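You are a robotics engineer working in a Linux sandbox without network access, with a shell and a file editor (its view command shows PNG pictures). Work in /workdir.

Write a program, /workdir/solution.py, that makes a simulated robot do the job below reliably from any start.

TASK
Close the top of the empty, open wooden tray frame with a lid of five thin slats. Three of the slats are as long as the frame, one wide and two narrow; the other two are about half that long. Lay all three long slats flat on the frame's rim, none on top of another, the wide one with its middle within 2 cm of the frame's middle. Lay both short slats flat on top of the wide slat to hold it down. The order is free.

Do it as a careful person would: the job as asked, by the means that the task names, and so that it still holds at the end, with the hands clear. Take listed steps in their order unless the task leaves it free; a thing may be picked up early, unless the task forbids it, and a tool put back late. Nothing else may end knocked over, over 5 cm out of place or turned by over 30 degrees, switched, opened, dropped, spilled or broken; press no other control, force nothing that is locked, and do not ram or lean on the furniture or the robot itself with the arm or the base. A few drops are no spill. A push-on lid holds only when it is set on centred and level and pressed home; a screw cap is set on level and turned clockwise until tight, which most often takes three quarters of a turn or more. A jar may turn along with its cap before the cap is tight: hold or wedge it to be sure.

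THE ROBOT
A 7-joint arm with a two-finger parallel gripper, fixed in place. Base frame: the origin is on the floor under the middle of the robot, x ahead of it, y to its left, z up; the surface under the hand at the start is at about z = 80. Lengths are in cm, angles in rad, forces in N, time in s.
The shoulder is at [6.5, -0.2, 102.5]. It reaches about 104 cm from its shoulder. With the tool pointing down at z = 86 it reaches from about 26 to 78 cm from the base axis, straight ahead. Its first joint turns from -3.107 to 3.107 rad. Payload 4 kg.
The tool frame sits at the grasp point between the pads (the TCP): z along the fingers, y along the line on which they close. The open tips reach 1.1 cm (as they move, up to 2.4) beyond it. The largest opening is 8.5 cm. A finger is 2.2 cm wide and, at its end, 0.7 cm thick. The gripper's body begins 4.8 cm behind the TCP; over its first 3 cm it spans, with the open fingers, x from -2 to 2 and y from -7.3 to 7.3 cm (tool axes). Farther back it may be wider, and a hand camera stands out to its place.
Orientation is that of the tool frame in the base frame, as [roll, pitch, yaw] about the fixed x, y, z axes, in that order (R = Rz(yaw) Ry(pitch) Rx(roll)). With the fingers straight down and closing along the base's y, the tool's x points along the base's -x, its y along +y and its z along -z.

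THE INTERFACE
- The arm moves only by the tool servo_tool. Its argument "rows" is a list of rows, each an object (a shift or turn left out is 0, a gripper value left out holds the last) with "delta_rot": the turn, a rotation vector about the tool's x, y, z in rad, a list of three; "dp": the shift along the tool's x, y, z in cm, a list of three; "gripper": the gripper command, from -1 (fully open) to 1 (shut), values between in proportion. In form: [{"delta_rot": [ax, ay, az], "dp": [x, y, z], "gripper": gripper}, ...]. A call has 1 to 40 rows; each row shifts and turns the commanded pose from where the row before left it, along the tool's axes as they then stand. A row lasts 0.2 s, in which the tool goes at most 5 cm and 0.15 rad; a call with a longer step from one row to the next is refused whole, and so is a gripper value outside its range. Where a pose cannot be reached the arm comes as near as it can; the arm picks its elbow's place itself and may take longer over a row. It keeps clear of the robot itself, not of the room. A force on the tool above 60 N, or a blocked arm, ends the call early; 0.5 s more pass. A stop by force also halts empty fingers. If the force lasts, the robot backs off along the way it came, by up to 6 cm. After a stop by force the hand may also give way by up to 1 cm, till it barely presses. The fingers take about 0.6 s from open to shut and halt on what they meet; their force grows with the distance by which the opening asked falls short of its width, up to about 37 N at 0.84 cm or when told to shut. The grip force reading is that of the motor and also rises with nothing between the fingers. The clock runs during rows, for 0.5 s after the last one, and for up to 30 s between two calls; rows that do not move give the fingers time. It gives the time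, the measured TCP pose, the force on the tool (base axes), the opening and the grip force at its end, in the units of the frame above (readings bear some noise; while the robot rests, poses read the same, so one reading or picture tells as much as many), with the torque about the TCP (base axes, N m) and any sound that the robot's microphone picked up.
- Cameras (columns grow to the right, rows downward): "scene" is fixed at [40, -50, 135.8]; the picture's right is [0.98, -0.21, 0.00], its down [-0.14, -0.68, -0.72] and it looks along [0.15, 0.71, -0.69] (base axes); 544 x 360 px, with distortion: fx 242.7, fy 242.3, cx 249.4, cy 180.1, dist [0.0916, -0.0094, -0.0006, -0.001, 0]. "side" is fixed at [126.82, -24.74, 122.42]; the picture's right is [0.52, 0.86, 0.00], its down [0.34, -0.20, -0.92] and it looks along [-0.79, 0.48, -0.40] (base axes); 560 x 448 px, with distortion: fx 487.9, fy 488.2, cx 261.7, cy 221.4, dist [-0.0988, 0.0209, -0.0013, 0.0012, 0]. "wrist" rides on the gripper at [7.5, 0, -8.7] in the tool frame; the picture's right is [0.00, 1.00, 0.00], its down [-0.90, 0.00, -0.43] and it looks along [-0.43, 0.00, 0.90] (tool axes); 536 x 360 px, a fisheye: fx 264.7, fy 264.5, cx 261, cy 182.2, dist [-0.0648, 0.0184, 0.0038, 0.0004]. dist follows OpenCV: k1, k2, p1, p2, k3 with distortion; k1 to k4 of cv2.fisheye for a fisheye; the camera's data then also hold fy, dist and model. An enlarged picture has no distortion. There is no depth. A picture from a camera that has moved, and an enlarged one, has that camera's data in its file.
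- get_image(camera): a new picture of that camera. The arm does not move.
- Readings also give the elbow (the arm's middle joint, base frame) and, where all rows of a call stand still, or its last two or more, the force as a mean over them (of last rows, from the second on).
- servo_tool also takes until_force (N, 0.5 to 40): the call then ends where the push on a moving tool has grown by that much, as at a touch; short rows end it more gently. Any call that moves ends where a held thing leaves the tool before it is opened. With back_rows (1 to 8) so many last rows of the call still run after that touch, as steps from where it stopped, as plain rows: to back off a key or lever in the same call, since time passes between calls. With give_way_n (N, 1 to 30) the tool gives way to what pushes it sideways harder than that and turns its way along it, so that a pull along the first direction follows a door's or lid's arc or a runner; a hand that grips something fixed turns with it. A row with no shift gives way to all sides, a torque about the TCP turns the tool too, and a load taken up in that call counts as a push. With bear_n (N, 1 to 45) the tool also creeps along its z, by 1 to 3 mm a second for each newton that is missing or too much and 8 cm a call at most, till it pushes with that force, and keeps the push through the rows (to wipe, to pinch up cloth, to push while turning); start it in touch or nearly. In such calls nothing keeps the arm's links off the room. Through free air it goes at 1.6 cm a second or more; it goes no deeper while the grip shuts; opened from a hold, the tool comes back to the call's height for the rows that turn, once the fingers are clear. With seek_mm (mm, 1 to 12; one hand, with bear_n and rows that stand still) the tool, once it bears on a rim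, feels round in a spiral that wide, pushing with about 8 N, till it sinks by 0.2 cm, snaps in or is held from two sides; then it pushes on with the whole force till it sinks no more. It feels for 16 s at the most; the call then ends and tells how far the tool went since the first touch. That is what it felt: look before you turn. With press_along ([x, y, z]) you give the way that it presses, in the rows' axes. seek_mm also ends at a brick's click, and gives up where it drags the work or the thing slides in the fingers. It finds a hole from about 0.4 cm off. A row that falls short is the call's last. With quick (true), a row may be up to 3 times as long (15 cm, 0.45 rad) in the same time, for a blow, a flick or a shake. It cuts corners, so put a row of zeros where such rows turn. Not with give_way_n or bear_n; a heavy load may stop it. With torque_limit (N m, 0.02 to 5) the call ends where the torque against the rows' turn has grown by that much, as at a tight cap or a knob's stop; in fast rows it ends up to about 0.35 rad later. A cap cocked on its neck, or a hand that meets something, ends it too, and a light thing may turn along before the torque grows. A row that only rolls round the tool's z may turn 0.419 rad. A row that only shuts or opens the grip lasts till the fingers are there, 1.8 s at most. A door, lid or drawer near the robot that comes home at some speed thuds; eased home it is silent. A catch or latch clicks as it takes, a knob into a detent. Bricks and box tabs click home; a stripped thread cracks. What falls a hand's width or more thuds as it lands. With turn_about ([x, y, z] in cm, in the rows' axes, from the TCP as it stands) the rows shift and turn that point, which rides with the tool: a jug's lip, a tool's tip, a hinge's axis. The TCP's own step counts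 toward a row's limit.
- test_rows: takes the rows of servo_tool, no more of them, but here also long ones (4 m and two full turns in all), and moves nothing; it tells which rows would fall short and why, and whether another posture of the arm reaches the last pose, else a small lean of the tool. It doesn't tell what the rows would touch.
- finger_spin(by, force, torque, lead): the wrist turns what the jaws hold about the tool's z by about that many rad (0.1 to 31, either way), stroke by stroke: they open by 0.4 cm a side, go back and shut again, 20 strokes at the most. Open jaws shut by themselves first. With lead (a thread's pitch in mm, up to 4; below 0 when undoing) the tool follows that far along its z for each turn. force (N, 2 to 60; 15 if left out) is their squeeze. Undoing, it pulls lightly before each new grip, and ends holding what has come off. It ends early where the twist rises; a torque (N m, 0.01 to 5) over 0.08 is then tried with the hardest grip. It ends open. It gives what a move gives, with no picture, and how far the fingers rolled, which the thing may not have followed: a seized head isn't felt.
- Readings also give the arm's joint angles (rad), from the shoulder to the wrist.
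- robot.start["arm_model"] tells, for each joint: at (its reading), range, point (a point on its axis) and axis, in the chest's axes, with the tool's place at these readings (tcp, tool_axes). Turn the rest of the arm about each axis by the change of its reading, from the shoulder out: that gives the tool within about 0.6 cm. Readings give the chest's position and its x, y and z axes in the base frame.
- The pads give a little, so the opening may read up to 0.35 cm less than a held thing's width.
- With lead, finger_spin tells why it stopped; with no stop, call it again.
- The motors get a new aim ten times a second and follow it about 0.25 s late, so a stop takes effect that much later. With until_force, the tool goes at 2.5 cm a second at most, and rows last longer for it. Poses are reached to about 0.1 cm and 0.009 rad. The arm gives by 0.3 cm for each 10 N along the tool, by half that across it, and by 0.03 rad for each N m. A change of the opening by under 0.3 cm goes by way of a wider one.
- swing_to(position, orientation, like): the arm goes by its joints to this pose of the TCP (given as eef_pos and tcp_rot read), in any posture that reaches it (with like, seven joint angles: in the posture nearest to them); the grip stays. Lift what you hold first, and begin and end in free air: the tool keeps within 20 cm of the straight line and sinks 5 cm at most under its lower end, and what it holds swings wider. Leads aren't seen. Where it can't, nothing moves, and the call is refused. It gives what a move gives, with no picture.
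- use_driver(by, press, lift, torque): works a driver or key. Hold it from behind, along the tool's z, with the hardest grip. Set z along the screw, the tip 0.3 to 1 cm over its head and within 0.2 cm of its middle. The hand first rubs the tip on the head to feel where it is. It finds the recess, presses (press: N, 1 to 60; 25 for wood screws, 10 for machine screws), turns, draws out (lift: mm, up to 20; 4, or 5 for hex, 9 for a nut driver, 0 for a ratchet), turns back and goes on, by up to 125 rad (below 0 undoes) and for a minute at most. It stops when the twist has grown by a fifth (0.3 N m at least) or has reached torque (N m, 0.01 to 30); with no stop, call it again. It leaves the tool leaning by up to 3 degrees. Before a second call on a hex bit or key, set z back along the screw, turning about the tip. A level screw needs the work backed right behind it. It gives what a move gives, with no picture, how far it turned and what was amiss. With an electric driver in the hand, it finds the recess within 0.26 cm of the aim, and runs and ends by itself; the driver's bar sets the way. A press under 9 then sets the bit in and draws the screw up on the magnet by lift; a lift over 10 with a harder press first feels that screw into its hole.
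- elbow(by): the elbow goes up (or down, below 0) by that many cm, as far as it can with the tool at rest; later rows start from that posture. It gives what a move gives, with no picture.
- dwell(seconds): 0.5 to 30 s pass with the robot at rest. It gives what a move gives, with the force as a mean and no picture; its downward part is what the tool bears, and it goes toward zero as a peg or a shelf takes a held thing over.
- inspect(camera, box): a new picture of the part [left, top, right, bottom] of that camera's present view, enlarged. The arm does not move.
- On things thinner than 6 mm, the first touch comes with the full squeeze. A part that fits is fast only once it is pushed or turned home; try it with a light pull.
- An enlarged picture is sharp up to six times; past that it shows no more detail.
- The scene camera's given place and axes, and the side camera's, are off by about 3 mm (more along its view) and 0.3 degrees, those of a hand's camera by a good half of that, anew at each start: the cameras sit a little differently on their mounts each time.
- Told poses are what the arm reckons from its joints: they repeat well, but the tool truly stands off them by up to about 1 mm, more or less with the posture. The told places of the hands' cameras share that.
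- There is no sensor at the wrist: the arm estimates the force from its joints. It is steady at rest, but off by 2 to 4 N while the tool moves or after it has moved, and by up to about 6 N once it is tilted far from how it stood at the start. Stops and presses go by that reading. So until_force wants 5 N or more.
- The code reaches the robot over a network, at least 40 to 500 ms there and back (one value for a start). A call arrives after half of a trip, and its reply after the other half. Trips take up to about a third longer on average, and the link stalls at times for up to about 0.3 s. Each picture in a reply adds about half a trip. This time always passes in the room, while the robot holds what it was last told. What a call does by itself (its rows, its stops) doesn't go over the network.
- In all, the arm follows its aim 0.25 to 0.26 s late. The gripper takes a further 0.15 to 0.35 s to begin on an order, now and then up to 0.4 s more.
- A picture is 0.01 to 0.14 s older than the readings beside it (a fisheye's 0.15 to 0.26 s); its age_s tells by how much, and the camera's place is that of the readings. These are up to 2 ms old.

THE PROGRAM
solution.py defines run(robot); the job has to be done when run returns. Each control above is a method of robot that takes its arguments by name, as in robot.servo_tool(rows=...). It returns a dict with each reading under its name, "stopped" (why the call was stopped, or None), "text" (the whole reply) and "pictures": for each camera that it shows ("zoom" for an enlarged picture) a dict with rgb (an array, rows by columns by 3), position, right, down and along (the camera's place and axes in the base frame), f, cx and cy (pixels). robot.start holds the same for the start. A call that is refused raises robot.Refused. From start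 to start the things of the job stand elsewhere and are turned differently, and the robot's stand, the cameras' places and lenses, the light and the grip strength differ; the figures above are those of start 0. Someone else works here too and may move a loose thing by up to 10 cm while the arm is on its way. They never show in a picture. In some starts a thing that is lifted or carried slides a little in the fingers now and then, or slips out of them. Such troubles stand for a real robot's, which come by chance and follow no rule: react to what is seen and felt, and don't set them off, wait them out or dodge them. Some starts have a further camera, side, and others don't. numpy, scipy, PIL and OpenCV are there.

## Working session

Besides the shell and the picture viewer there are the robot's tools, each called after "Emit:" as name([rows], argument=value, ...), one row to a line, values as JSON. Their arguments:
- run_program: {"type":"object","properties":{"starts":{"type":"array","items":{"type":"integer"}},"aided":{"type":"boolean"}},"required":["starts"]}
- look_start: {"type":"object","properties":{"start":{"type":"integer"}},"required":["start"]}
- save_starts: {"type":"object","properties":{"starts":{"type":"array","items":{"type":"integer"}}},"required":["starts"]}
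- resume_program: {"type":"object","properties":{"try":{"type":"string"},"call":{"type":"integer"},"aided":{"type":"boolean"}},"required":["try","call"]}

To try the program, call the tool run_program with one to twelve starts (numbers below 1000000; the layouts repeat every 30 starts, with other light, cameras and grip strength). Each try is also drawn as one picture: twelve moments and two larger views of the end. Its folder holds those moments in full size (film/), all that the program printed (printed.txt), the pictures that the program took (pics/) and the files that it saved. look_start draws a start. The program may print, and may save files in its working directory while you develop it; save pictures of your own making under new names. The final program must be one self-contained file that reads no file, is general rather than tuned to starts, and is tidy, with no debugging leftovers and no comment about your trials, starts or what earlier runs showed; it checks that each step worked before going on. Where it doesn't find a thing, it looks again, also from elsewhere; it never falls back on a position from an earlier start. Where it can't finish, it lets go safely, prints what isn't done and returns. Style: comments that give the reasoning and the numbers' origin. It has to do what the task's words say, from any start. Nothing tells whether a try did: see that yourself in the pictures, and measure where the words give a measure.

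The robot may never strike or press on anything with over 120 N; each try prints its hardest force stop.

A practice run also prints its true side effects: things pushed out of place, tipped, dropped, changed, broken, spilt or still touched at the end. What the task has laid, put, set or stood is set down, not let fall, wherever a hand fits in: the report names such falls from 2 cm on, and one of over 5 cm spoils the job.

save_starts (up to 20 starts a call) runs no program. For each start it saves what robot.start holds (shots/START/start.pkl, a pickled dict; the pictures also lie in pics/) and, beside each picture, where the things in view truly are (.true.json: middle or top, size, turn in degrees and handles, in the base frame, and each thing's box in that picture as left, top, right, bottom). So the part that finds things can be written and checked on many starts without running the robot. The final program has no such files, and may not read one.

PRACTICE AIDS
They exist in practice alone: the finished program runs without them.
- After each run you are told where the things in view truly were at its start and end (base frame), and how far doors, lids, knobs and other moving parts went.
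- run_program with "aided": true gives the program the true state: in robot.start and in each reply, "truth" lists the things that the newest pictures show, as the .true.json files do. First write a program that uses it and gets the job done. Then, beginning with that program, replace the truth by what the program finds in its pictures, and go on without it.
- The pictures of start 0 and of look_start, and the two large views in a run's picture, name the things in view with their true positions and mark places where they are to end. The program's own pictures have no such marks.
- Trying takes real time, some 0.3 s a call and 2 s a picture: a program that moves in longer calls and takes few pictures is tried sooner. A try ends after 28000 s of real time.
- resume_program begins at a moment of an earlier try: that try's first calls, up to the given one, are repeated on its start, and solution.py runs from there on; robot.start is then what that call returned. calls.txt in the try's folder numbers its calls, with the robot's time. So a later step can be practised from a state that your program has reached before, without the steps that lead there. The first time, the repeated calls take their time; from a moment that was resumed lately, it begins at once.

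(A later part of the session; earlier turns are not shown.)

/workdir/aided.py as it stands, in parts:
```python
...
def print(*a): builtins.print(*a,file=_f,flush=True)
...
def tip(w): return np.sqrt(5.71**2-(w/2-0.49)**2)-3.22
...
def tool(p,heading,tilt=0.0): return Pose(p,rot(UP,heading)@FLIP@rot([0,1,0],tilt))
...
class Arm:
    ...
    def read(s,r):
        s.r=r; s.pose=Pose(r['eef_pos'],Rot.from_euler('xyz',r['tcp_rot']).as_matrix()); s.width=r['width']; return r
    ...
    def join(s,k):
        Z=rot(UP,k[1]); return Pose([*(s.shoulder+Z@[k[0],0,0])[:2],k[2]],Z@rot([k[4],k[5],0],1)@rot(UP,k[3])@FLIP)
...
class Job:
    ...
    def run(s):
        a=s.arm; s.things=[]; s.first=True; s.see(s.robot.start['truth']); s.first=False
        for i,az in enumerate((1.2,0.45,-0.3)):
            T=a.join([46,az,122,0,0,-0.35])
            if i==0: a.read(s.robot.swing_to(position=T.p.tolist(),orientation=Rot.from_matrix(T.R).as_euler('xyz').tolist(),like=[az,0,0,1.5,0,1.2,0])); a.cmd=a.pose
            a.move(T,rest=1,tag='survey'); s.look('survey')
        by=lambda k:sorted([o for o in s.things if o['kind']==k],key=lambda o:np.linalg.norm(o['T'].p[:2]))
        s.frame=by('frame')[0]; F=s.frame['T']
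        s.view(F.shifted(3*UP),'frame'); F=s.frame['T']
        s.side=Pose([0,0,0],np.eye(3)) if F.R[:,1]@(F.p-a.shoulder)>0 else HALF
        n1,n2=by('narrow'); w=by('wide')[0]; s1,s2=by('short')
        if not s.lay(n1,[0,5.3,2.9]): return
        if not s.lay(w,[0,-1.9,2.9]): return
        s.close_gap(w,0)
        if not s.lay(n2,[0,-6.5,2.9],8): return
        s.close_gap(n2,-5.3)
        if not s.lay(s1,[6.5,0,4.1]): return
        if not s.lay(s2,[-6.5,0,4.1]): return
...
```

View /workdir/v/feat.png

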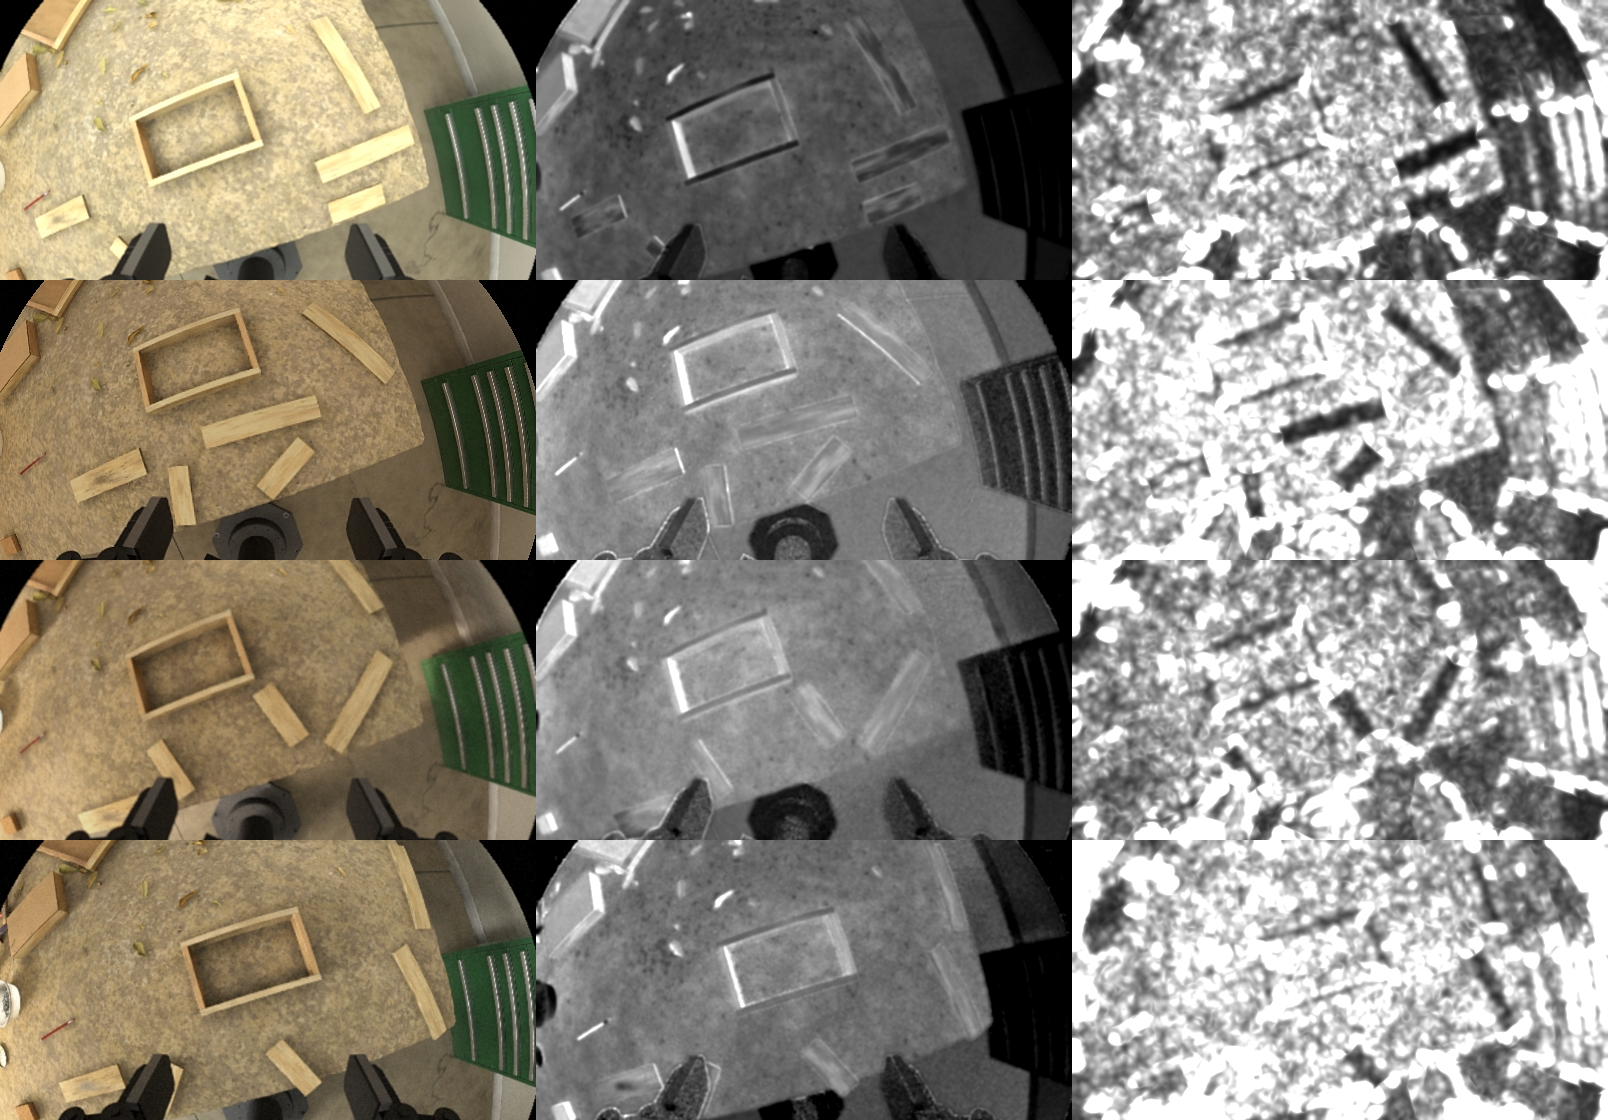

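```bash
cd /workdir; mkdir -p src; cat > src/a_geometry.py <<'E'
import itertools

import cv2
import numpy as np
from scipy.spatial.transform import Rotation

# Lengths are in cm, angles in rad, forces in N.
UP = np.array([0.0, 0.0, 1.0])
X, Y = np.array([1.0, 0.0, 0.0]), np.array([0.0, 1.0, 0.0])
THICK = 1.2  # every board, the frame's walls included
SIZES = {"frame": (23.6, 15.0, 4.6), "wide": (23.6, 6.0, THICK),
         "narrow": (23.6, 4.6, THICK), "short": (12.6, 4.6, THICK)}


# ---------------------------------------------------------------- geometry

def turn(vector):
    return Rotation.from_rotvec(vector).as_matrix()


def wrap(angle):
    return (angle + np.pi) % (2 * np.pi) - np.pi


def bearing(vector):
    return np.arctan2(vector[1], vector[0])


class Pose:
    """A place p and axes R (as columns)."""

    def __init__(self, p=(0, 0, 0), R=np.eye(3)):
        self.p, self.R = np.array(p, float), np.array(R, float)

    def __matmul__(self, other):
        return Pose(self.apply(other.p), self.R @ other.R)

    def apply(self, points):
        return np.asarray(points) @ self.R.T + self.p

    def inverse(self):
        return Pose(-self.p @ self.R, self.R.T)

    def shifted(self, by):
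        return Pose(self.p + by, self.R)

    @property
    def slope(self):
        """The angle between its z axis and the vertical line."""
        return np.arccos(min(1.0, abs(self.R[2, 2])))


HALF_TURN = Pose(R=turn(np.pi * UP))
DOWN = np.diag([1.0, -1.0, -1.0])  # the tool's axes with the fingers down and the camera toward +x


class Thing:
    """A slat or the frame: x runs along it, z out of its top, and the pose is that of its middle."""

    def __init__(self, kind, pose):
        self.kind, self.pose, self.half = kind, pose, np.array(SIZES[kind]) / 2

    def at(self, pose):
        return Thing(self.kind, pose)

    def boxes(self):
        """Its solid parts, as (middle, half size) in its own axes."""
        if self.kind != "frame":
            return [(np.zeros(3), self.half)]
        a, b, c = self.half
        t = THICK / 2
        return [(s * np.array(middle), np.array(half)) for s in (1, -1)
                for middle, half in (((0, b - t, 0), (a, t, c)), ((a - t, 0, 0), (t, b, c)))]

    def distance(self, points):
        """The distance of points from it; below 0 inside."""
        local = self.pose.inverse().apply(points)
        gaps = [np.abs(local - middle) - half for middle, half in self.boxes()]
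        return np.min([np.linalg.norm(np.maximum(g, 0), axis=-1) + np.minimum(g.max(-1), 0)
                       for g in gaps], axis=0)

    def hides(self, points, eye, margin):
        """Which of the points it hides from the eye, or nearly (slab test on the lines of sight)."""
        inverse = self.pose.inverse()
        start = inverse.apply(points)
        way = inverse.apply(eye) - start + 1e-9
        # The test begins a little above each point, so that neighbours of equal height hide nothing.
        begin = 0.4 / np.maximum(np.abs(way[:, 2]), 1.0)
        hidden = np.zeros(len(points), bool)
        for middle, half in self.boxes():
            half = half + [margin, margin, 0]
            a, b = (middle - half - start) / way, (middle + half - start) / way
            hidden |= np.maximum(np.minimum(a, b).max(1), begin) < np.maximum(a, b).min(1)
        return hidden

    def outline(self, spacing=0.4):
        """The edges of its top, as (points, direction); the wood is on the left, seen from above."""
        a, b, c = self.half
        loops = [[(a, b), (-a, b), (-a, -b), (a, -b)]]
        if self.kind == "frame":
            a, b = a - THICK, b - THICK
            loops.append([(a, b), (a, -b), (-a, -b), (-a, b)])
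        edges = []
        for loop in loops:
            corners = self.pose.apply([(x, y, c) for x, y in loop])
            for p, q in zip(corners, np.roll(corners, -1, axis=0)):
                length = np.linalg.norm(q - p)
                along = np.linspace(0.3, length - 0.3, round(length / spacing))
                edges.append((p + np.outer(along, q - p) / length, (q - p) / length))
        return edges

    def skin(self):
        """Points on its faces, at most 1.2 cm apart, for clearance checks."""
        axes = [np.linspace(-h, h, int(np.ceil(2 * h / THICK - 1e-6)) + 1) for h in self.half]
        return self.pose.apply(np.stack(np.meshgrid(*axes), -1).reshape(-1, 3))


def clearance(points, things):
    return min((thing.distance(points).min() for thing in things), default=np.inf)


def tip_reach(opening):
    """How far the fingertips stand beyond the TCP: the pads swing on 5.71 cm links, from 1.1 cm
    when open to 2.4 cm when shut."""
    return min(2.42, np.sqrt(5.71 ** 2 - (opening / 2 - 0.49) ** 2) - 3.22)


def finger_sections(opening):
    """One finger from its tip up, as (half width along x, inner y, outer y, z) in the tool frame.
    The pad is 0.7 thick, with its backing 1.35; the knuckle bulges out 4.3 cm above the tip."""
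    y, z = opening / 2, tip_reach(opening)
    return np.array([(1.1, y, y + 0.7, z), (1.1, y, y + 1.35, z - 0.6), (1.1, y, y + 1.5, z - 3.3),
                     (1.5, y, y + 3.2, z - 4.3), (2.0, y * 0.4, 7.2, -7.5)])


def hand_points(opening):
    """Points on the fingers, the palm and what stands out from it (the camera), in the tool frame."""
    points = []
    sections = finger_sections(opening)
    for low, high in zip(sections, sections[1:]):
        for x, inner, outer, z in np.linspace(low, high, int(np.ceil((low[3] - high[3]) / 0.8)) + 1):
            points += itertools.product((-x, 0, x), (-outer, -inner, inner, outer), [z])
    points += itertools.product((-2, 2), (-2, 0, 2), [-4.8])
    points += itertools.product((-5.6, -3.8, 6.3, 8, 9.7), (-1.5, 1.5), (-8, -11))
    return np.array(points)
E
cat > src/b_vision.py <<'E'


# ---------------------------------------------------------------- vision
# The slats have nearly the bench's colour, but their tops are brighter than what lies just beside
# them, along straight lines of known length. So things are found by laying their outlines over the
# brightness gradient of the wrist camera's pictures.

class View:
    """One picture of the wrist camera (a fisheye), without the parts that the hand covers."""

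    def __init__(self, picture, tool, opening):
        self.picture, self.eye = picture, np.array(picture["position"], float)
        self.axes = np.array([picture["right"], picture["down"], picture["along"]], float)
        # In logarithms a step is as high in dim light as in bright light.
        self.colour = np.log(picture["rgb"].astype(np.float32) + 8)
        self.grey = self.colour.mean(2)
        self.valid = self._uncovered(tool, opening)
        self._fields = {}

    def project(self, points):
        local = (points - self.eye) @ self.axes.T
        radius = np.hypot(local[..., 0], local[..., 1]) + 1e-9
        angle = np.minimum(np.arctan2(radius, local[..., 2]), 1.5)
        k, a2 = self.picture["dist"], angle ** 2
        scale = angle * (1 + a2 * (k[0] + a2 * (k[1] + a2 * (k[2] + a2 * k[3])))) / radius
        focal = np.array([self.picture["f"], self.picture["fy"]])
        return local[..., :2] * scale[..., None] * focal + [self.picture["cx"], self.picture["cy"]]

    def _uncovered(self, tool, opening):
        mask = np.zeros(self.grey.shape, np.uint8)
        centre = round(self.picture["cx"]), round(self.picture["cy"])
        cv2.circle(mask, centre, round(self.picture["f"]), 1, -1)  # the lens shows about 1 rad around
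        sections = finger_sections(opening)
        parts = [[(i * x, side * y, z) for x, inner, outer, z in pair for i in (1, -1) for y in (inner, outer)]
                 for pair in zip(sections, sections[1:]) for side in (1, -1)]
        parts.append(list(itertools.product((-2, 2), (-4, 0, 4), (-4.8, -7.5))))
        for part in parts:
            corners = self.project(tool.apply(part)).round().astype(np.int32)
            cv2.fillConvexPoly(mask, cv2.convexHull(corners), 0)
        return cv2.erode(mask, np.ones((9, 9), np.uint8), borderValue=0).astype(np.float32)

    def sample(self, image, points):
        """The image's values at an array of rows by columns of 3D points."""
        return cv2.remap(image, self.project(points).astype(np.float32), None, cv2.INTER_LINEAR)

    def field(self, blur):
        if blur not in self._fields:
            self._fields[blur] = np.dstack([*soft_gradient(self.grey, self.valid, blur), self.valid])
        return self._fields[blur]

    def steps(self, points, directions, blur):
        """For edge points: how clearly the picture is brighter to their left (-1 to 1), and whether
        they are in view."""
        pixels = self.project(points)
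        along = self.project(points + 0.1 * directions) - pixels
        along /= np.linalg.norm(along, axis=-1, keepdims=True) + 1e-9
        found = cv2.remap(self.field(blur), pixels.astype(np.float32), None, cv2.INTER_LINEAR)
        return found[..., 0] * along[..., 1] - found[..., 1] * along[..., 0], found[..., 2]

    def plan(self, image, centre, radius, cell):
        """The image as a map of the level plane through centre (x along the columns), and its points."""
        ticks = np.arange(-radius, radius, cell)
        x, y = np.meshgrid(ticks, ticks)
        points = centre + np.dstack([x, y, 0 * x])
        return self.sample(image, points), points


def soft_gradient(grey, valid, blur):
    """The gradient, levelling off at 1 where it is well above the picture's usual mottling."""
    smooth = cv2.GaussianBlur(grey, (0, 0), blur)
    gx, gy = cv2.Sobel(smooth, cv2.CV_32F, 1, 0), cv2.Sobel(smooth, cv2.CV_32F, 0, 1)
    size = np.hypot(gx, gy)
    usual = np.median(size[valid > 0.99]) if (valid > 0.99).any() else 1.0
    scale = (valid > 0.99) / np.hypot(size, 2 * usual + 1e-6)
    return (gx * scale).astype(np.float32), (gy * scale).astype(np.float32)


class Fit:
    """Lays the outline of things, as one rigid body, over views. Poses are tried as shifts and turns
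    (six numbers) in the axes of the first thing. Edges that other things hide don't count."""

    def __init__(self, things, views, others=(), either_way=False):
        self.origin, self.views, self.either_way = things[0].pose, views, either_way
        edges = [(thing, *edge) for thing in things for edge in thing.outline()]
        points = np.vstack([p for _, p, _ in edges])
        self.points = self.origin.inverse().apply(points)
        self.directions = np.vstack([np.tile(d, (len(p), 1)) for _, p, d in edges]) @ self.origin.R
        side = np.concatenate([np.full(len(p), i) for i, (_, p, _) in enumerate(edges)])
        self.sides = (side[:, None] == np.arange(len(edges))).astype(np.float32)
        self.unhidden = []
        for view in views:
            hidden = np.zeros(len(points), bool)
            for thing in (*things, *others):
                own = np.concatenate([np.full(len(p), owner is thing) for owner, p, _ in edges])
                hidden |= thing.hides(points, view.eye, 0.2) & ~own
            self.unhidden.append(~hidden)

    def pose(self, change):
        return self.origin @ Pose(change[:3], turn(change[3:]))

    def measure(self, changes, blur=1.0):
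        """For each change: every side's mean step, and how many of its points are in view."""
        axes = (self.origin.R @ turn(changes[:, 3:])).transpose(0, 2, 1)
        points = self.points @ axes + self.origin.apply(changes[:, None, :3])
        directions = self.directions @ axes
        total, count = 0, 0
        for view, unhidden in zip(self.views, self.unhidden):
            step, seen = view.steps(points, directions, blur)
            step = (step * unhidden).astype(np.float32)
            if self.either_way:
                step = np.abs(cv2.blur(step, (7, 1)))
            total, count = total + step @ self.sides, count + (seen * unhidden) @ self.sides
        # A side that is hardly in view counts as middling, neither for a pose nor against it.
        return (total + 2 * 0.3) / (count + 2), count

    def score(self, changes, blur=1.0):
        # The root of a side's length as its weight leaves the short ends a fair say.
        weights = np.sqrt(self.sides.T @ np.mean(self.unhidden, axis=0))
        return self.measure(changes, blur)[0] @ weights / (weights.sum() + 1e-9)

    def solve(self, spread, tries=200, blurs=(3.0, 2.0, 1.0), pull=0.004):
        """The best change near none, by the cross-entropy method from coarse to fine. spread is how far
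        each of the six numbers may be off; pull keeps those that the views leave open where they are."""
        spread = np.array(spread, float)
        free = spread > 0
        rng = np.random.default_rng(0)
        mean, cover = np.zeros(free.sum()), np.eye(free.sum())
        for blur in np.repeat(blurs, 4):
            draws = rng.multivariate_normal(mean, cover, tries)
            draws[0], draws[1] = mean, 0
            changes = np.zeros((tries, 6))
            changes[:, free] = draws * spread[free]
            order = np.argsort(pull * (draws ** 2).sum(1) - self.score(changes, blur))[:max(12, tries // 16)]
            mean = draws[order[:4]].mean(0)
            cover = 0.2 * cover + 0.8 * (draws[order] - mean).T @ (draws[order] - mean) / len(order)
        return changes[order[0]]

    def quality(self, change):
        """The mean step of the sides that are in view, and that of the weakest of them."""
        means, counts = (a[0] for a in self.measure(change[None]))
        shown = counts >= 5
        if shown.sum() < 2:
            return 0.0, 0.0
        return np.average(means[shown], weights=np.sqrt(counts[shown])), means[shown].min()


def flat_matches(view, things, centre, radius, count):
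    """Where, within radius of centre, the outline of level things would fit the view best: poses of
    the first one, at the height that it has."""
    cell = 0.3
    origin = things[0].pose
    top = max(thing.pose.p[2] + thing.half[2] for thing in things)
    edges = [edge for thing in things for edge in thing.outline(cell)]
    points = np.vstack([p for p, _ in edges]) - origin.p
    inward = np.vstack([np.tile(np.cross(UP, d) / np.sqrt(len(p)), (len(p), 1)) for p, d in edges])
    size = int(np.linalg.norm(points[:, :2], axis=1).max() / cell) + 2
    maps, places = view.plan(np.dstack([view.grey, view.valid]), np.array([*centre[:2], top]),
                             radius + size * cell, cell)
    gradient = soft_gradient(maps[..., 0], maps[..., 1], 1.0)
    best, best_angle = np.full(maps.shape[:2], -np.inf), np.zeros(maps.shape[:2])
    for angle in np.radians(np.arange(0, 180 if len(things) == 1 else 360, 2.5)):
        R = turn(angle * UP)
        columns, rows = ((points @ R.T)[:, :2] / cell + size).round().astype(int).T
        response = 0
        for axis in (0, 1):
            kernel = np.zeros((2 * size + 1, 2 * size + 1), np.float32)
            np.add.at(kernel, (rows, columns), inward @ R[axis])
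            response = response + cv2.filter2D(gradient[axis], -1, kernel, borderType=cv2.BORDER_CONSTANT)
        best_angle[response > best] = angle
        best = np.maximum(best, response)
    peaks = (best == cv2.dilate(best, np.ones((7, 7)))) & (best > 0)
    peaks &= np.linalg.norm(places[..., :2] - centre[:2], axis=-1) < radius
    order = np.argsort(-best[peaks])[:count]
    return [Pose([*place[:2], origin.p[2]], turn(angle * UP) @ origin.R)
            for place, angle in zip(places[peaks][order], best_angle[peaks][order])]
E
cat > dev.py <<'E'
import glob,pickle,time
exec(open('src/a_geometry.py').read()+open('src/b_vision.py').read())
NAMES={'tray frame':'frame','wide slat':'wide','long slat':'narrow','short slat':'short'}
def truth(e): return [Thing(NAMES[t['name']],Pose(t['centre'],turn(np.radians(t['yaw'])*UP))) for t in e['truth'] if t['name'] in NAMES and np.hypot(*t['centre'][:2])<98]
def view(e): return View(e['pic'],Pose(e['p'],e['R']),e['width'])
def draw(v,things,colors=((0,0,255),),mask=True):
    im=v.picture['rgb'][:,:,::-1].copy()
    if mask:
        c,_=cv2.findContours((v.valid>0.5).astype(np.uint8),cv2.RETR_LIST,cv2.CHAIN_APPROX_NONE); cv2.drawContours(im,c,-1,(255,200,0),1)
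    for i,t in enumerate(things):
        for p,_ in t.outline(0.8):
            for q in v.project(p): cv2.circle(im,tuple(np.round(q).astype(int).tolist()),1,colors[i%len(colors)],-1)
    return im
def sheet(ims,name='v/sheet.png',cols=3):
    ims=list(ims)
    while len(ims)%cols: ims.append(ims[0]*0)
    cv2.imwrite(name,np.vstack([np.hstack(ims[i:i+cols]) for i in range(0,len(ims),cols)]))
def off(a,b):
    D=b.inverse()@a; return np.r_[D.p,np.degrees(wrap(2*bearing(D.R[:,0]))/2)]
np.set_printoptions(precision=2,suppress=True,linewidth=200)
E
cat > t1.py <<'E'
exec(open('dev.py').read())
L=pickle.load(open('runs/006_start0/log.pkl','rb'))
sheet([draw(view(L[i]),truth(L[i])) for i in (1,6,10)])
for d in sorted(glob.glob('runs/007*/log.pkl')):
    L=pickle.load(open(d,'rb'))
    for e in L[:3]:
        v=view(e); T=truth(e); t0=time.time(); out=[]
        for kind in SIZES:
            proto=Thing(kind,Pose([0,0,80+SIZES[kind][2]/2]))
            c=np.array([6,0,0])+65*np.r_[(e['p']-[6,0,0])[:2]/np.linalg.norm((e['p']-[6,0,0])[:2]),0]
            tr=[];fa=[]
            for P in flat_matches(v,[proto],c,48,8):
                f=Fit([proto.at(P)],[v]); ch=f.solve([.2,.2,0,0,0,.02],tries=50,blurs=(1.0,)); q=f.quality(ch); P=f.pose(ch)
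                ok=[t for t in T if t.kind==kind and np.linalg.norm(t.pose.p-P.p)<1.2]
                (tr if ok else fa).append((round(f.score(ch[None])[0],2),round(q[1],2)))
            out.append(f"{kind[:2]} T"+' '.join('%.2f/%.2f'%x for x in tr)+" F%.2f/%.2f"%max(fa,key=lambda x:x[0]+x[1]))
        print(d[9:16],'%.1fs'%(time.time()-t0),' | '.join(out))
E
python3 t1.py
```

```text
start11 4.7s fr T0.75/0.42 F0.54/-0.09 | wi T0.84/0.76 F0.38/0.29 | na T F0.50/0.44 | sh T0.88/0.83 F0.73/0.45
start11 4.7s fr T0.86/0.51 F0.46/-0.01 | wi T F0.71/0.76 | na T0.87/0.81 F0.55/0.27 | sh T0.87/0.80 0.84/0.77 F0.60/0.40
start11 4.7s fr T F0.58/-0.08 | wi T F0.53/0.29 | na T0.90/0.82 0.84/0.57 F0.66/0.17 | sh T0.89/0.83 F0.75/0.15
start13 4.6s fr T0.86/0.60 F0.50/0.05 | wi T0.89/0.83 F0.51/0.09 | na T F0.71/0.66 | sh T0.87/0.79 0.87/0.80 F0.43/0.30
start13 4.5s fr T0.90/0.78 F0.48/0.01 | wi T F0.36/0.20 | na T0.89/0.79 0.78/0.62 F0.75/0.75 | sh T0.88/0.80 F0.72/0.04
start13 4.4s fr T F0.44/0.09 | wi T F0.51/0.19 | na T0.91/0.84 0.81/0.57 F0.60/0.41 | sh T F0.65/0.13
start16 4.4s fr T0.84/0.29 F0.62/0.15 | wi T0.88/0.83 F0.54/0.17 | na T F0.59/0.22 | sh T0.86/0.73 F0.62/0.14
start16 4.4s fr T0.87/0.63 F0.42/0.07 | wi T F0.42/0.29 | na T0.89/0.77 0.82/0.73 F0.67/0.65 | sh T0.89/0.84 F0.59/0.27
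start16 4.3s fr T F0.64/-0.09 | wi T F0.55/0.27 | na T0.78/0.60 0.89/0.81 F0.54/0.25 | sh T F0.77/0.81
start2/ 4.5s fr T0.88/0.77 F0.53/-0.01 | wi T0.88/0.82 F0.45/0.29 | na T0.82/0.63 F0.54/0.53 | sh T0.88/0.83 F0.55/0.30
start2/ 4.4s fr T0.87/0.69 F0.62/0.18 | wi T F0.39/0.10 | na T0.84/0.79 0.85/0.66 F0.60/0.22 | sh T0.82/0.77 F0.71/0.06
start2/ 4.4s fr T F0.50/0.04 | wi T F0.52/0.19 | na T0.85/0.53 0.81/0.65 F0.65/0.17 | sh T F0.69/0.18
start24 4.2s fr T0.85/0.47 F0.45/0.09 | wi T0.89/0.82 F0.41/0.36 | na T F0.52/0.25 | sh T F0.51/0.20
start24 4.3s fr T0.89/0.59 F0.47/0.01 | wi T F0.34/0.23 | na T0.86/0.78 0.80/0.64 F0.55/0.43 | sh T0.87/0.80 0.87/0.81 F0.68/0.09
start24 4.3s fr T F0.58/0.06 | wi T F0.69/0.53 | na T0.91/0.84 0.82/0.69 F0.79/0.72 | sh T F0.73/0.15
start27 4.4s fr T F0.29/0.05 | wi T0.89/0.83 F0.49/0.18 | na T F0.53/0.28 | sh T F0.53/0.31
start27 4.7s fr T F0.72/0.09 | wi T0.88/0.80 F0.51/0.13 | na T F0.51/0.37 | sh T0.86/0.71 F0.52/0.23
start27 4.7s fr T0.83/0.28 F0.50/-0.04 | wi T F0.80/0.63 | na T0.84/0.82 0.78/0.58 F0.57/0.17 | sh T0.88/0.79 F0.58/0.14
start4/ 4.7s fr T0.87/0.55 F0.43/-0.03 | wi T0.88/0.81 F0.59/0.09 | na T0.88/0.74 F0.60/0.52 | sh T0.88/0.80 F0.72/0.02
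start4/ 4.6s fr T0.89/0.68 F0.45/0.04 | wi T0.87/0.74 F0.46/0.15 | na T0.88/0.80 0.78/0.58 F0.60/0.07 | sh T0.88/0.83 0.85/0.79 F0.69/0.06
start4/ 4.6s fr T F0.58/0.07 | wi T F0.68/0.53 | na T0.90/0.78 0.85/0.59 F0.77/0.67 | sh T F0.76/0.11
start5/ 4.6s fr T F0.35/0.12 | wi T0.91/0.85 F0.60/0.21 | na T F0.59/0.38 | sh T0.88/0.81 F0.52/0.31
start5/ 4.7s fr T0.92/0.84 F0.40/0.03 | wi T0.89/0.81 F0.44/0.38 | na T0.79/0.51 F0.50/0.31 | sh T0.88/0.81 0.87/0.76 F0.47/0.17
start5/ 4.8s fr T0.89/0.64 F0.51/-0.00 | wi T F0.52/0.28 | na T0.89/0.78 0.82/0.58 F0.60/0.17 | sh T F0.71/0.06
start7/ 4.9s fr T0.87/0.63 F0.38/0.09 | wi T0.86/0.76 F0.55/0.14 | na T F0.55/0.36 | sh T0.87/0.82 F0.44/0.27
start7/ 4.9s fr T0.89/0.65 F0.54/-0.08 | wi T F0.47/0.19 | na T0.87/0.76 0.81/0.57 F0.62/0.24 | sh T0.85/0.73 F0.71/0.02
start7/ 4.9s fr T F0.54/0.04 | wi T F0.80/0.78 | na T0.88/0.81 0.79/0.22 F0.77/0.64 | sh T0.89/0.80 F0.72/-0.01
start8/ 4.9s fr T0.87/0.61 F0.45/0.07 | wi T0.89/0.81 F0.52/0.83 | na T F0.51/0.33 | sh T0.84/0.71 F0.46/0.22
start8/ 4.9s fr T0.91/0.87 F0.38/0.09 | wi T0.88/0.76 F0.51/0.24 | na T0.88/0.78 0.83/0.57 F0.67/0.07 | sh T0.86/0.77 0.81/0.69 F0.72/0.05
start8/ 4.9s fr T F0.58/0.07 | wi T F0.68/0.62 | na T0.91/0.75 0.84/0.43 F0.75/0.65 | sh T0.88/0.82 F0.75/0.08
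```

View /workdir/v/sheet.png

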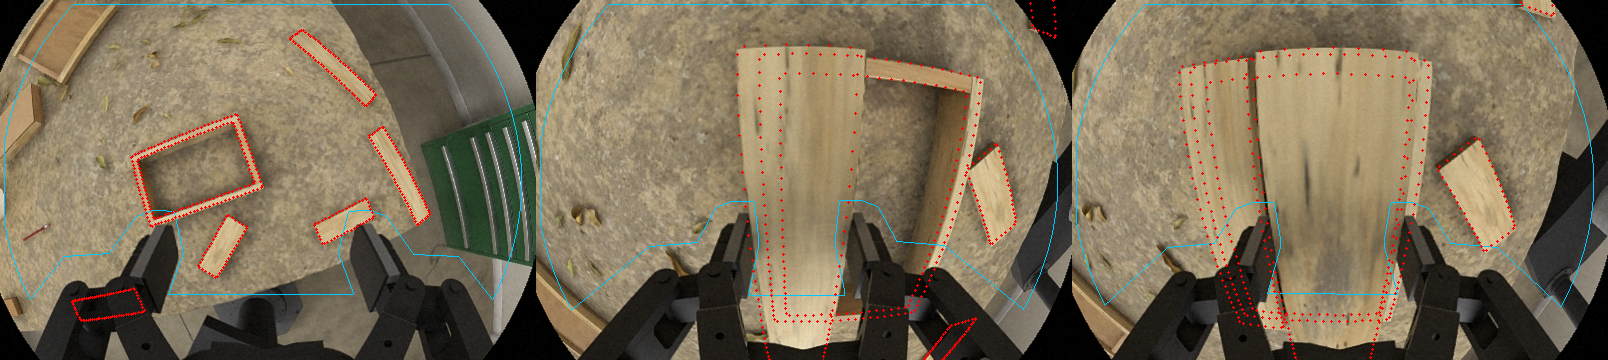

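```bash
cd /workdir; python3 - <<'E'
s=open('src/b_vision.py').read()
s=s.replace("itertools.product((-2, 2), (-4, 0, 4), (-4.8, -7.5))","itertools.product((-1, 1), (-2, 0, 2), (-4.8, -7.5))")
open('src/b_vision.py','w').write(s)
E
cat > t2.py <<'E'
exec(open('dev.py').read())
rng=np.random.default_rng(1)
for d in sorted(glob.glob('runs/007*/log.pkl')):
    L=pickle.load(open(d,'rb')); print(d)
    for i,e in enumerate(L):
        if e['tag'] not in('slat','frame'): continue
        v=view(e); T=truth(e); tool=Pose(e['p'],e['R']); aim=tool.apply([-1.5,0,15])
        t=min([t for t in T if (t.kind=='frame')==(e['tag']=='frame')],key=lambda t:np.linalg.norm(t.pose.p-aim))
        if t.pose.p[2]>82.4 or np.linalg.norm((t.pose.p-aim)[:2])>3: continue
        g=t.at(t.pose@Pose([*rng.normal(0,.3,2),0],turn(UP*rng.normal(0,.02))))
        t0=time.time()
        f=Fit([g],[v],[o for o in T if o is not t]); ch=f.solve([.5,.5,0,0,0,.04]); P=f.pose(ch)
        f6=Fit([t.at(P)],[v],[o for o in T if o is not t]); c6=f6.solve([.2,.2,.4,.05,.02,.01],blurs=(2,1,1))
        print(f'  {i:2d} {t.kind:6s} err tool',((P.p-t.pose.p)@tool.R)[:2],'yaw %.1f'%off(P,t.pose)[3],'q',np.array(f.quality(ch)),'6dof z %.2f'%c6[2],np.degrees(c6[3:5]),'%.2fs'%(time.time()-t0))
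E
python3 t2.py | head -75
```

```text
runs/007_start1/log.pkl
runs/007_start11/log.pkl
   3 frame  err tool [0.08 0.07] yaw -0.4 q [0.78 0.2 ] 6dof z -0.30 [0.24 0.44] 0.29s
   4 narrow err tool [0.04 0.09] yaw -0.2 q [0.9  0.77] 6dof z -0.14 [-0.29  0.05] 0.10s
   8 wide   err tool [-0.08 -0.05] yaw -0.3 q [0.87 0.81] 6dof z -0.26 [0.22 0.07] 0.11s
  10 wide   err tool [-0.    0.04] yaw -0.6 q [0.91 0.86] 6dof z -0.16 [-0.11  0.03] 0.11s
  15 narrow err tool [-0.04 -0.06] yaw -0.4 q [0.85 0.7 ] 6dof z -0.16 [-1.75  0.02] 0.10s
  20 short  err tool [-0.02  0.04] yaw -0.4 q [0.89 0.83] 6dof z -0.21 [-0.34  0.29] 0.07s
  24 short  err tool [-0.   -0.01] yaw -0.2 q [0.89 0.81] 6dof z -0.15 [ 0.58 -0.22] 0.08s
runs/007_start13/log.pkl
   3 frame  err tool [0.27 0.12] yaw 0.5 q [0.85 0.4 ] 6dof z 0.15 [-0.44 -0.02] 0.28s
   4 narrow err tool [ 0.25 -0.03] yaw 0.3 q [0.91 0.81] 6dof z 0.12 [-0.33  0.28] 0.12s
   8 wide   err tool [0.37 0.02] yaw -0.1 q [0.87 0.72] 6dof z 0.14 [0.74 0.27] 0.12s
   9 wide   err tool [ 0.44 -0.01] yaw -0.1 q [0.85 0.57] 6dof z 0.22 [-0.47  0.5 ] 0.11s
  10 wide   err tool [ 0.42 -0.02] yaw -0.2 q [0.89 0.78] 6dof z 0.12 [-0.19  0.46] 0.10s
  11 wide   err tool [0.42 0.03] yaw -0.1 q [0.89 0.76] 6dof z 0.12 [-0.2   0.34] 0.11s
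  16 narrow err tool [0.28 0.06] yaw 0.1 q [0.77 0.33] 6dof z 0.25 [-1.76  0.15] 0.10s
  17 narrow err tool [0.31 0.06] yaw 0.0 q [0.81 0.51] 6dof z 0.22 [-1.57  0.22] 0.11s
  22 short  err tool [0.24 0.07] yaw -0.0 q [0.9  0.84] 6dof z 0.06 [ 0.06 -0.29] 0.07s
  26 short  err tool [0.24 0.02] yaw 0.0 q [0.89 0.8 ] 6dof z 0.05 [-0.19 -0.27] 0.07s
  30 short  err tool [0.25 0.07] yaw -0.3 q [0.88 0.8 ] 6dof z 0.09 [-0.65 -0.27] 0.07s
runs/007_start16/log.pkl
   3 frame  err tool [0.01 0.07] yaw 0.3 q [ 0.76 -0.33] 6dof z -0.31 [-0.22 -0.44] 0.26s
   4 narrow err tool [-0.1   0.13] yaw 0.0 q [0.92 0.87] 6dof z -0.05 [ 0.1  -0.06] 0.12s
   8 wide   err tool [-0.15  0.07] yaw -0.1 q [0.89 0.84] 6dof z -0.14 [0.23 0.18] 0.13s
  13 narrow err tool [-0.18  0.12] yaw -0.2 q [0.86 0.66] 6dof z -0.07 [ 0.42 -0.34] 0.12s
  18 short  err tool [-0.19  0.11] yaw 0.2 q [0.9  0.86] 6dof z -0.00 [-0.17 -0.15] 0.08s
  22 short  err tool [-0.04  0.09] yaw 0.2 q [0.89 0.83] 6dof z 0.03 [0.08 0.35] 0.08s
runs/007_start2/log.pkl
   3 frame  err tool [-0.07 -0.09] yaw -0.4 q [0.89 0.66] 6dof z -0.14 [ 0.24 -0.19] 0.23s
   4 narrow err tool [-0.15  0.15] yaw -0.5 q [0.88 0.78] 6dof z -0.13 [0.21 0.02] 0.11s
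   8 wide   err tool [-0.27  0.18] yaw -0.1 q [0.87 0.74] 6dof z -0.11 [0.39 0.26] 0.11s
  11 wide   err tool [-0.13  0.12] yaw 0.2 q [0.88 0.77] 6dof z -0.14 [-0.03  0.36] 0.11s
  16 narrow err tool [-0.04  0.06] yaw -0.2 q [0.87 0.69] 6dof z -0.12 [ 0.13 -0.21] 0.11s
  19 narrow err tool [-0.03  0.12] yaw -0.3 q [0.87 0.67] 6dof z -0.14 [ 0.15 -0.06] 0.11s
  24 short  err tool [-0.1   0.15] yaw -0.3 q [0.91 0.87] 6dof z -0.11 [0.07 0.01] 0.08s
  28 short  err tool [-0.12 -0.08] yaw 0.2 q [0.89 0.83] 6dof z -0.12 [-0.12  0.02] 0.07s
runs/007_start24/log.pkl
   3 frame  err tool [ 0.17 -0.31] yaw -0.3 q [0.88 0.64] 6dof z -0.10 [ 0.47 -0.19] 0.25s
   4 narrow err tool [ 0.19 -0.29] yaw -0.3 q [0.9  0.83] 6dof z -0.14 [0.16 0.39] 0.11s
   7 narrow err tool [ 0.2  -0.18] yaw 0.6 q [0.91 0.84] 6dof z -0.16 [ 0.08 -0.21] 0.11s
  11 wide   err tool [ 0.18 -0.31] yaw 0.0 q [0.88 0.7 ] 6dof z -0.15 [0.23 0.17] 0.11s
  16 narrow err tool [ 0.06 -0.15] yaw 0.6 q [0.81 0.6 ] 6dof z -0.01 [1.15 0.16] 0.11s
  21 short  err tool [ 0.09 -0.26] yaw 0.4 q [0.88 0.8 ] 6dof z -0.09 [-0.34  0.27] 0.08s
  25 short  err tool [ 0.07 -0.26] yaw 0.5 q [0.9  0.87] 6dof z -0.12 [0.25 0.19] 0.08s
runs/007_start27/log.pkl
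   3 frame  err tool [ 0.09 -0.19] yaw 0.1 q [0.8  0.32] 6dof z -0.30 [0.4  0.38] 0.26s
   4 narrow err tool [ 0.38 -0.23] yaw -0.0 q [0.88 0.73] 6dof z -0.19 [-0.13  0.2 ] 0.11s
   8 wide   err tool [ 0.4  -0.21] yaw 0.0 q [0.87 0.81] 6dof z -0.28 [-0.48  0.19] 0.12s
  13 narrow err tool [ 0.46 -0.46] yaw 0.3 q [0.87 0.69] 6dof z -0.12 [ 1.64 -0.06] 0.11s
  18 short  err tool [ 0.38 -0.23] yaw 0.2 q [0.89 0.83] 6dof z -0.18 [0.25 0.03] 0.08s
  22 short  err tool [ 0.33 -0.29] yaw -0.6 q [0.87 0.69] 6dof z -0.19 [-0.41  0.01] 0.08s
runs/007_start3/log.pkl
runs/007_start4/log.pkl
   3 frame  err tool [ 0.23 -0.05] yaw -0.5 q [0.85 0.34] 6dof z 0.02 [ 0.52 -0.08] 0.27s
   4 narrow err tool [ 0.21 -0.04] yaw 0.2 q [0.89 0.77] 6dof z -0.00 [-0.16  0.46] 0.11s
   8 wide   err tool [ 0.19 -0.15] yaw -0.4 q [0.89 0.76] 6dof z -0.00 [-0.22  0.36] 0.12s
  11 wide   err tool [ 0.26 -0.15] yaw -0.4 q [0.88 0.74] 6dof z 0.05 [-0.19  0.37] 0.12s
  16 narrow err tool [ 0.25 -0.15] yaw -0.6 q [0.86 0.67] 6dof z 0.06 [1.18 0.52] 0.11s
  21 short  err tool [ 0.18 -0.07] yaw -0.2 q [0.9  0.87] 6dof z -0.02 [0.31 0.3 ] 0.08s
  25 short  err tool [ 0.1  -0.05] yaw 0.2 q [0.88 0.8 ] 6dof z -0.03 [0.2  0.41] 0.08s
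  28 short  err tool [ 0.1 -0.1] yaw 0.0 q [0.87 0.72] 6dof z 0.02 [0.13 0.48] 0.08s
  32 short  err tool [ 0.19 -0.09] yaw 0.0 q [0.9  0.82] 6dof z 0.00 [-0.33  0.27] 0.08s
runs/007_start5/log.pkl
   3 frame  err tool [ 0.08 -0.14] yaw -0.0 q [0.88 0.63] 6dof z 0.00 [0.13 0.08] 0.26s
   4 narrow err tool [ 0.12 -0.17] yaw 0.2 q [0.9 0.8] 6dof z 0.06 [ 0.   -0.29] 0.12s
   8 wide   err tool [ 0.07 -0.13] yaw -0.0 q [0.89 0.79] 6dof z 0.05 [0.87 0.41] 0.11s
  10 wide   err tool [ 0.07 -0.12] yaw -0.1 q [0.87 0.76] 6dof z 0.04 [1.32 0.29] 0.12s
  15 narrow err tool [ 0.14 -0.2 ] yaw 0.2 q [0.88 0.72] 6dof z 0.06 [0.86 0.44] 0.11s
  20 short  err tool [ 0.11 -0.08] yaw 0.3 q [0.87 0.71] 6dof z -0.04 [-0.34  0.1 ] 0.08s
  23 short  err tool [ 0.07 -0.1 ] yaw -0.1 q [0.88 0.75] 6dof z -0.00 [-0.22  0.17] 0.08s
  27 short  err tool [ 0.13 -0.19] yaw 0.0 q [0.88 0.77] 6dof z 0.04 [ 0.18 -0.41] 0.08s
runs/007_start7/log.pkl
   3 frame  err tool [-0.01 -0.19] yaw -0.2 q [0.84 0.47] 6dof z 0.26 [0.39 0.09] 0.25s
   4 narrow err tool [-0.04 -0.24] yaw -0.0 q [0.88 0.67] 6dof z 0.29 [-0.05 -0.34] 0.11s
```

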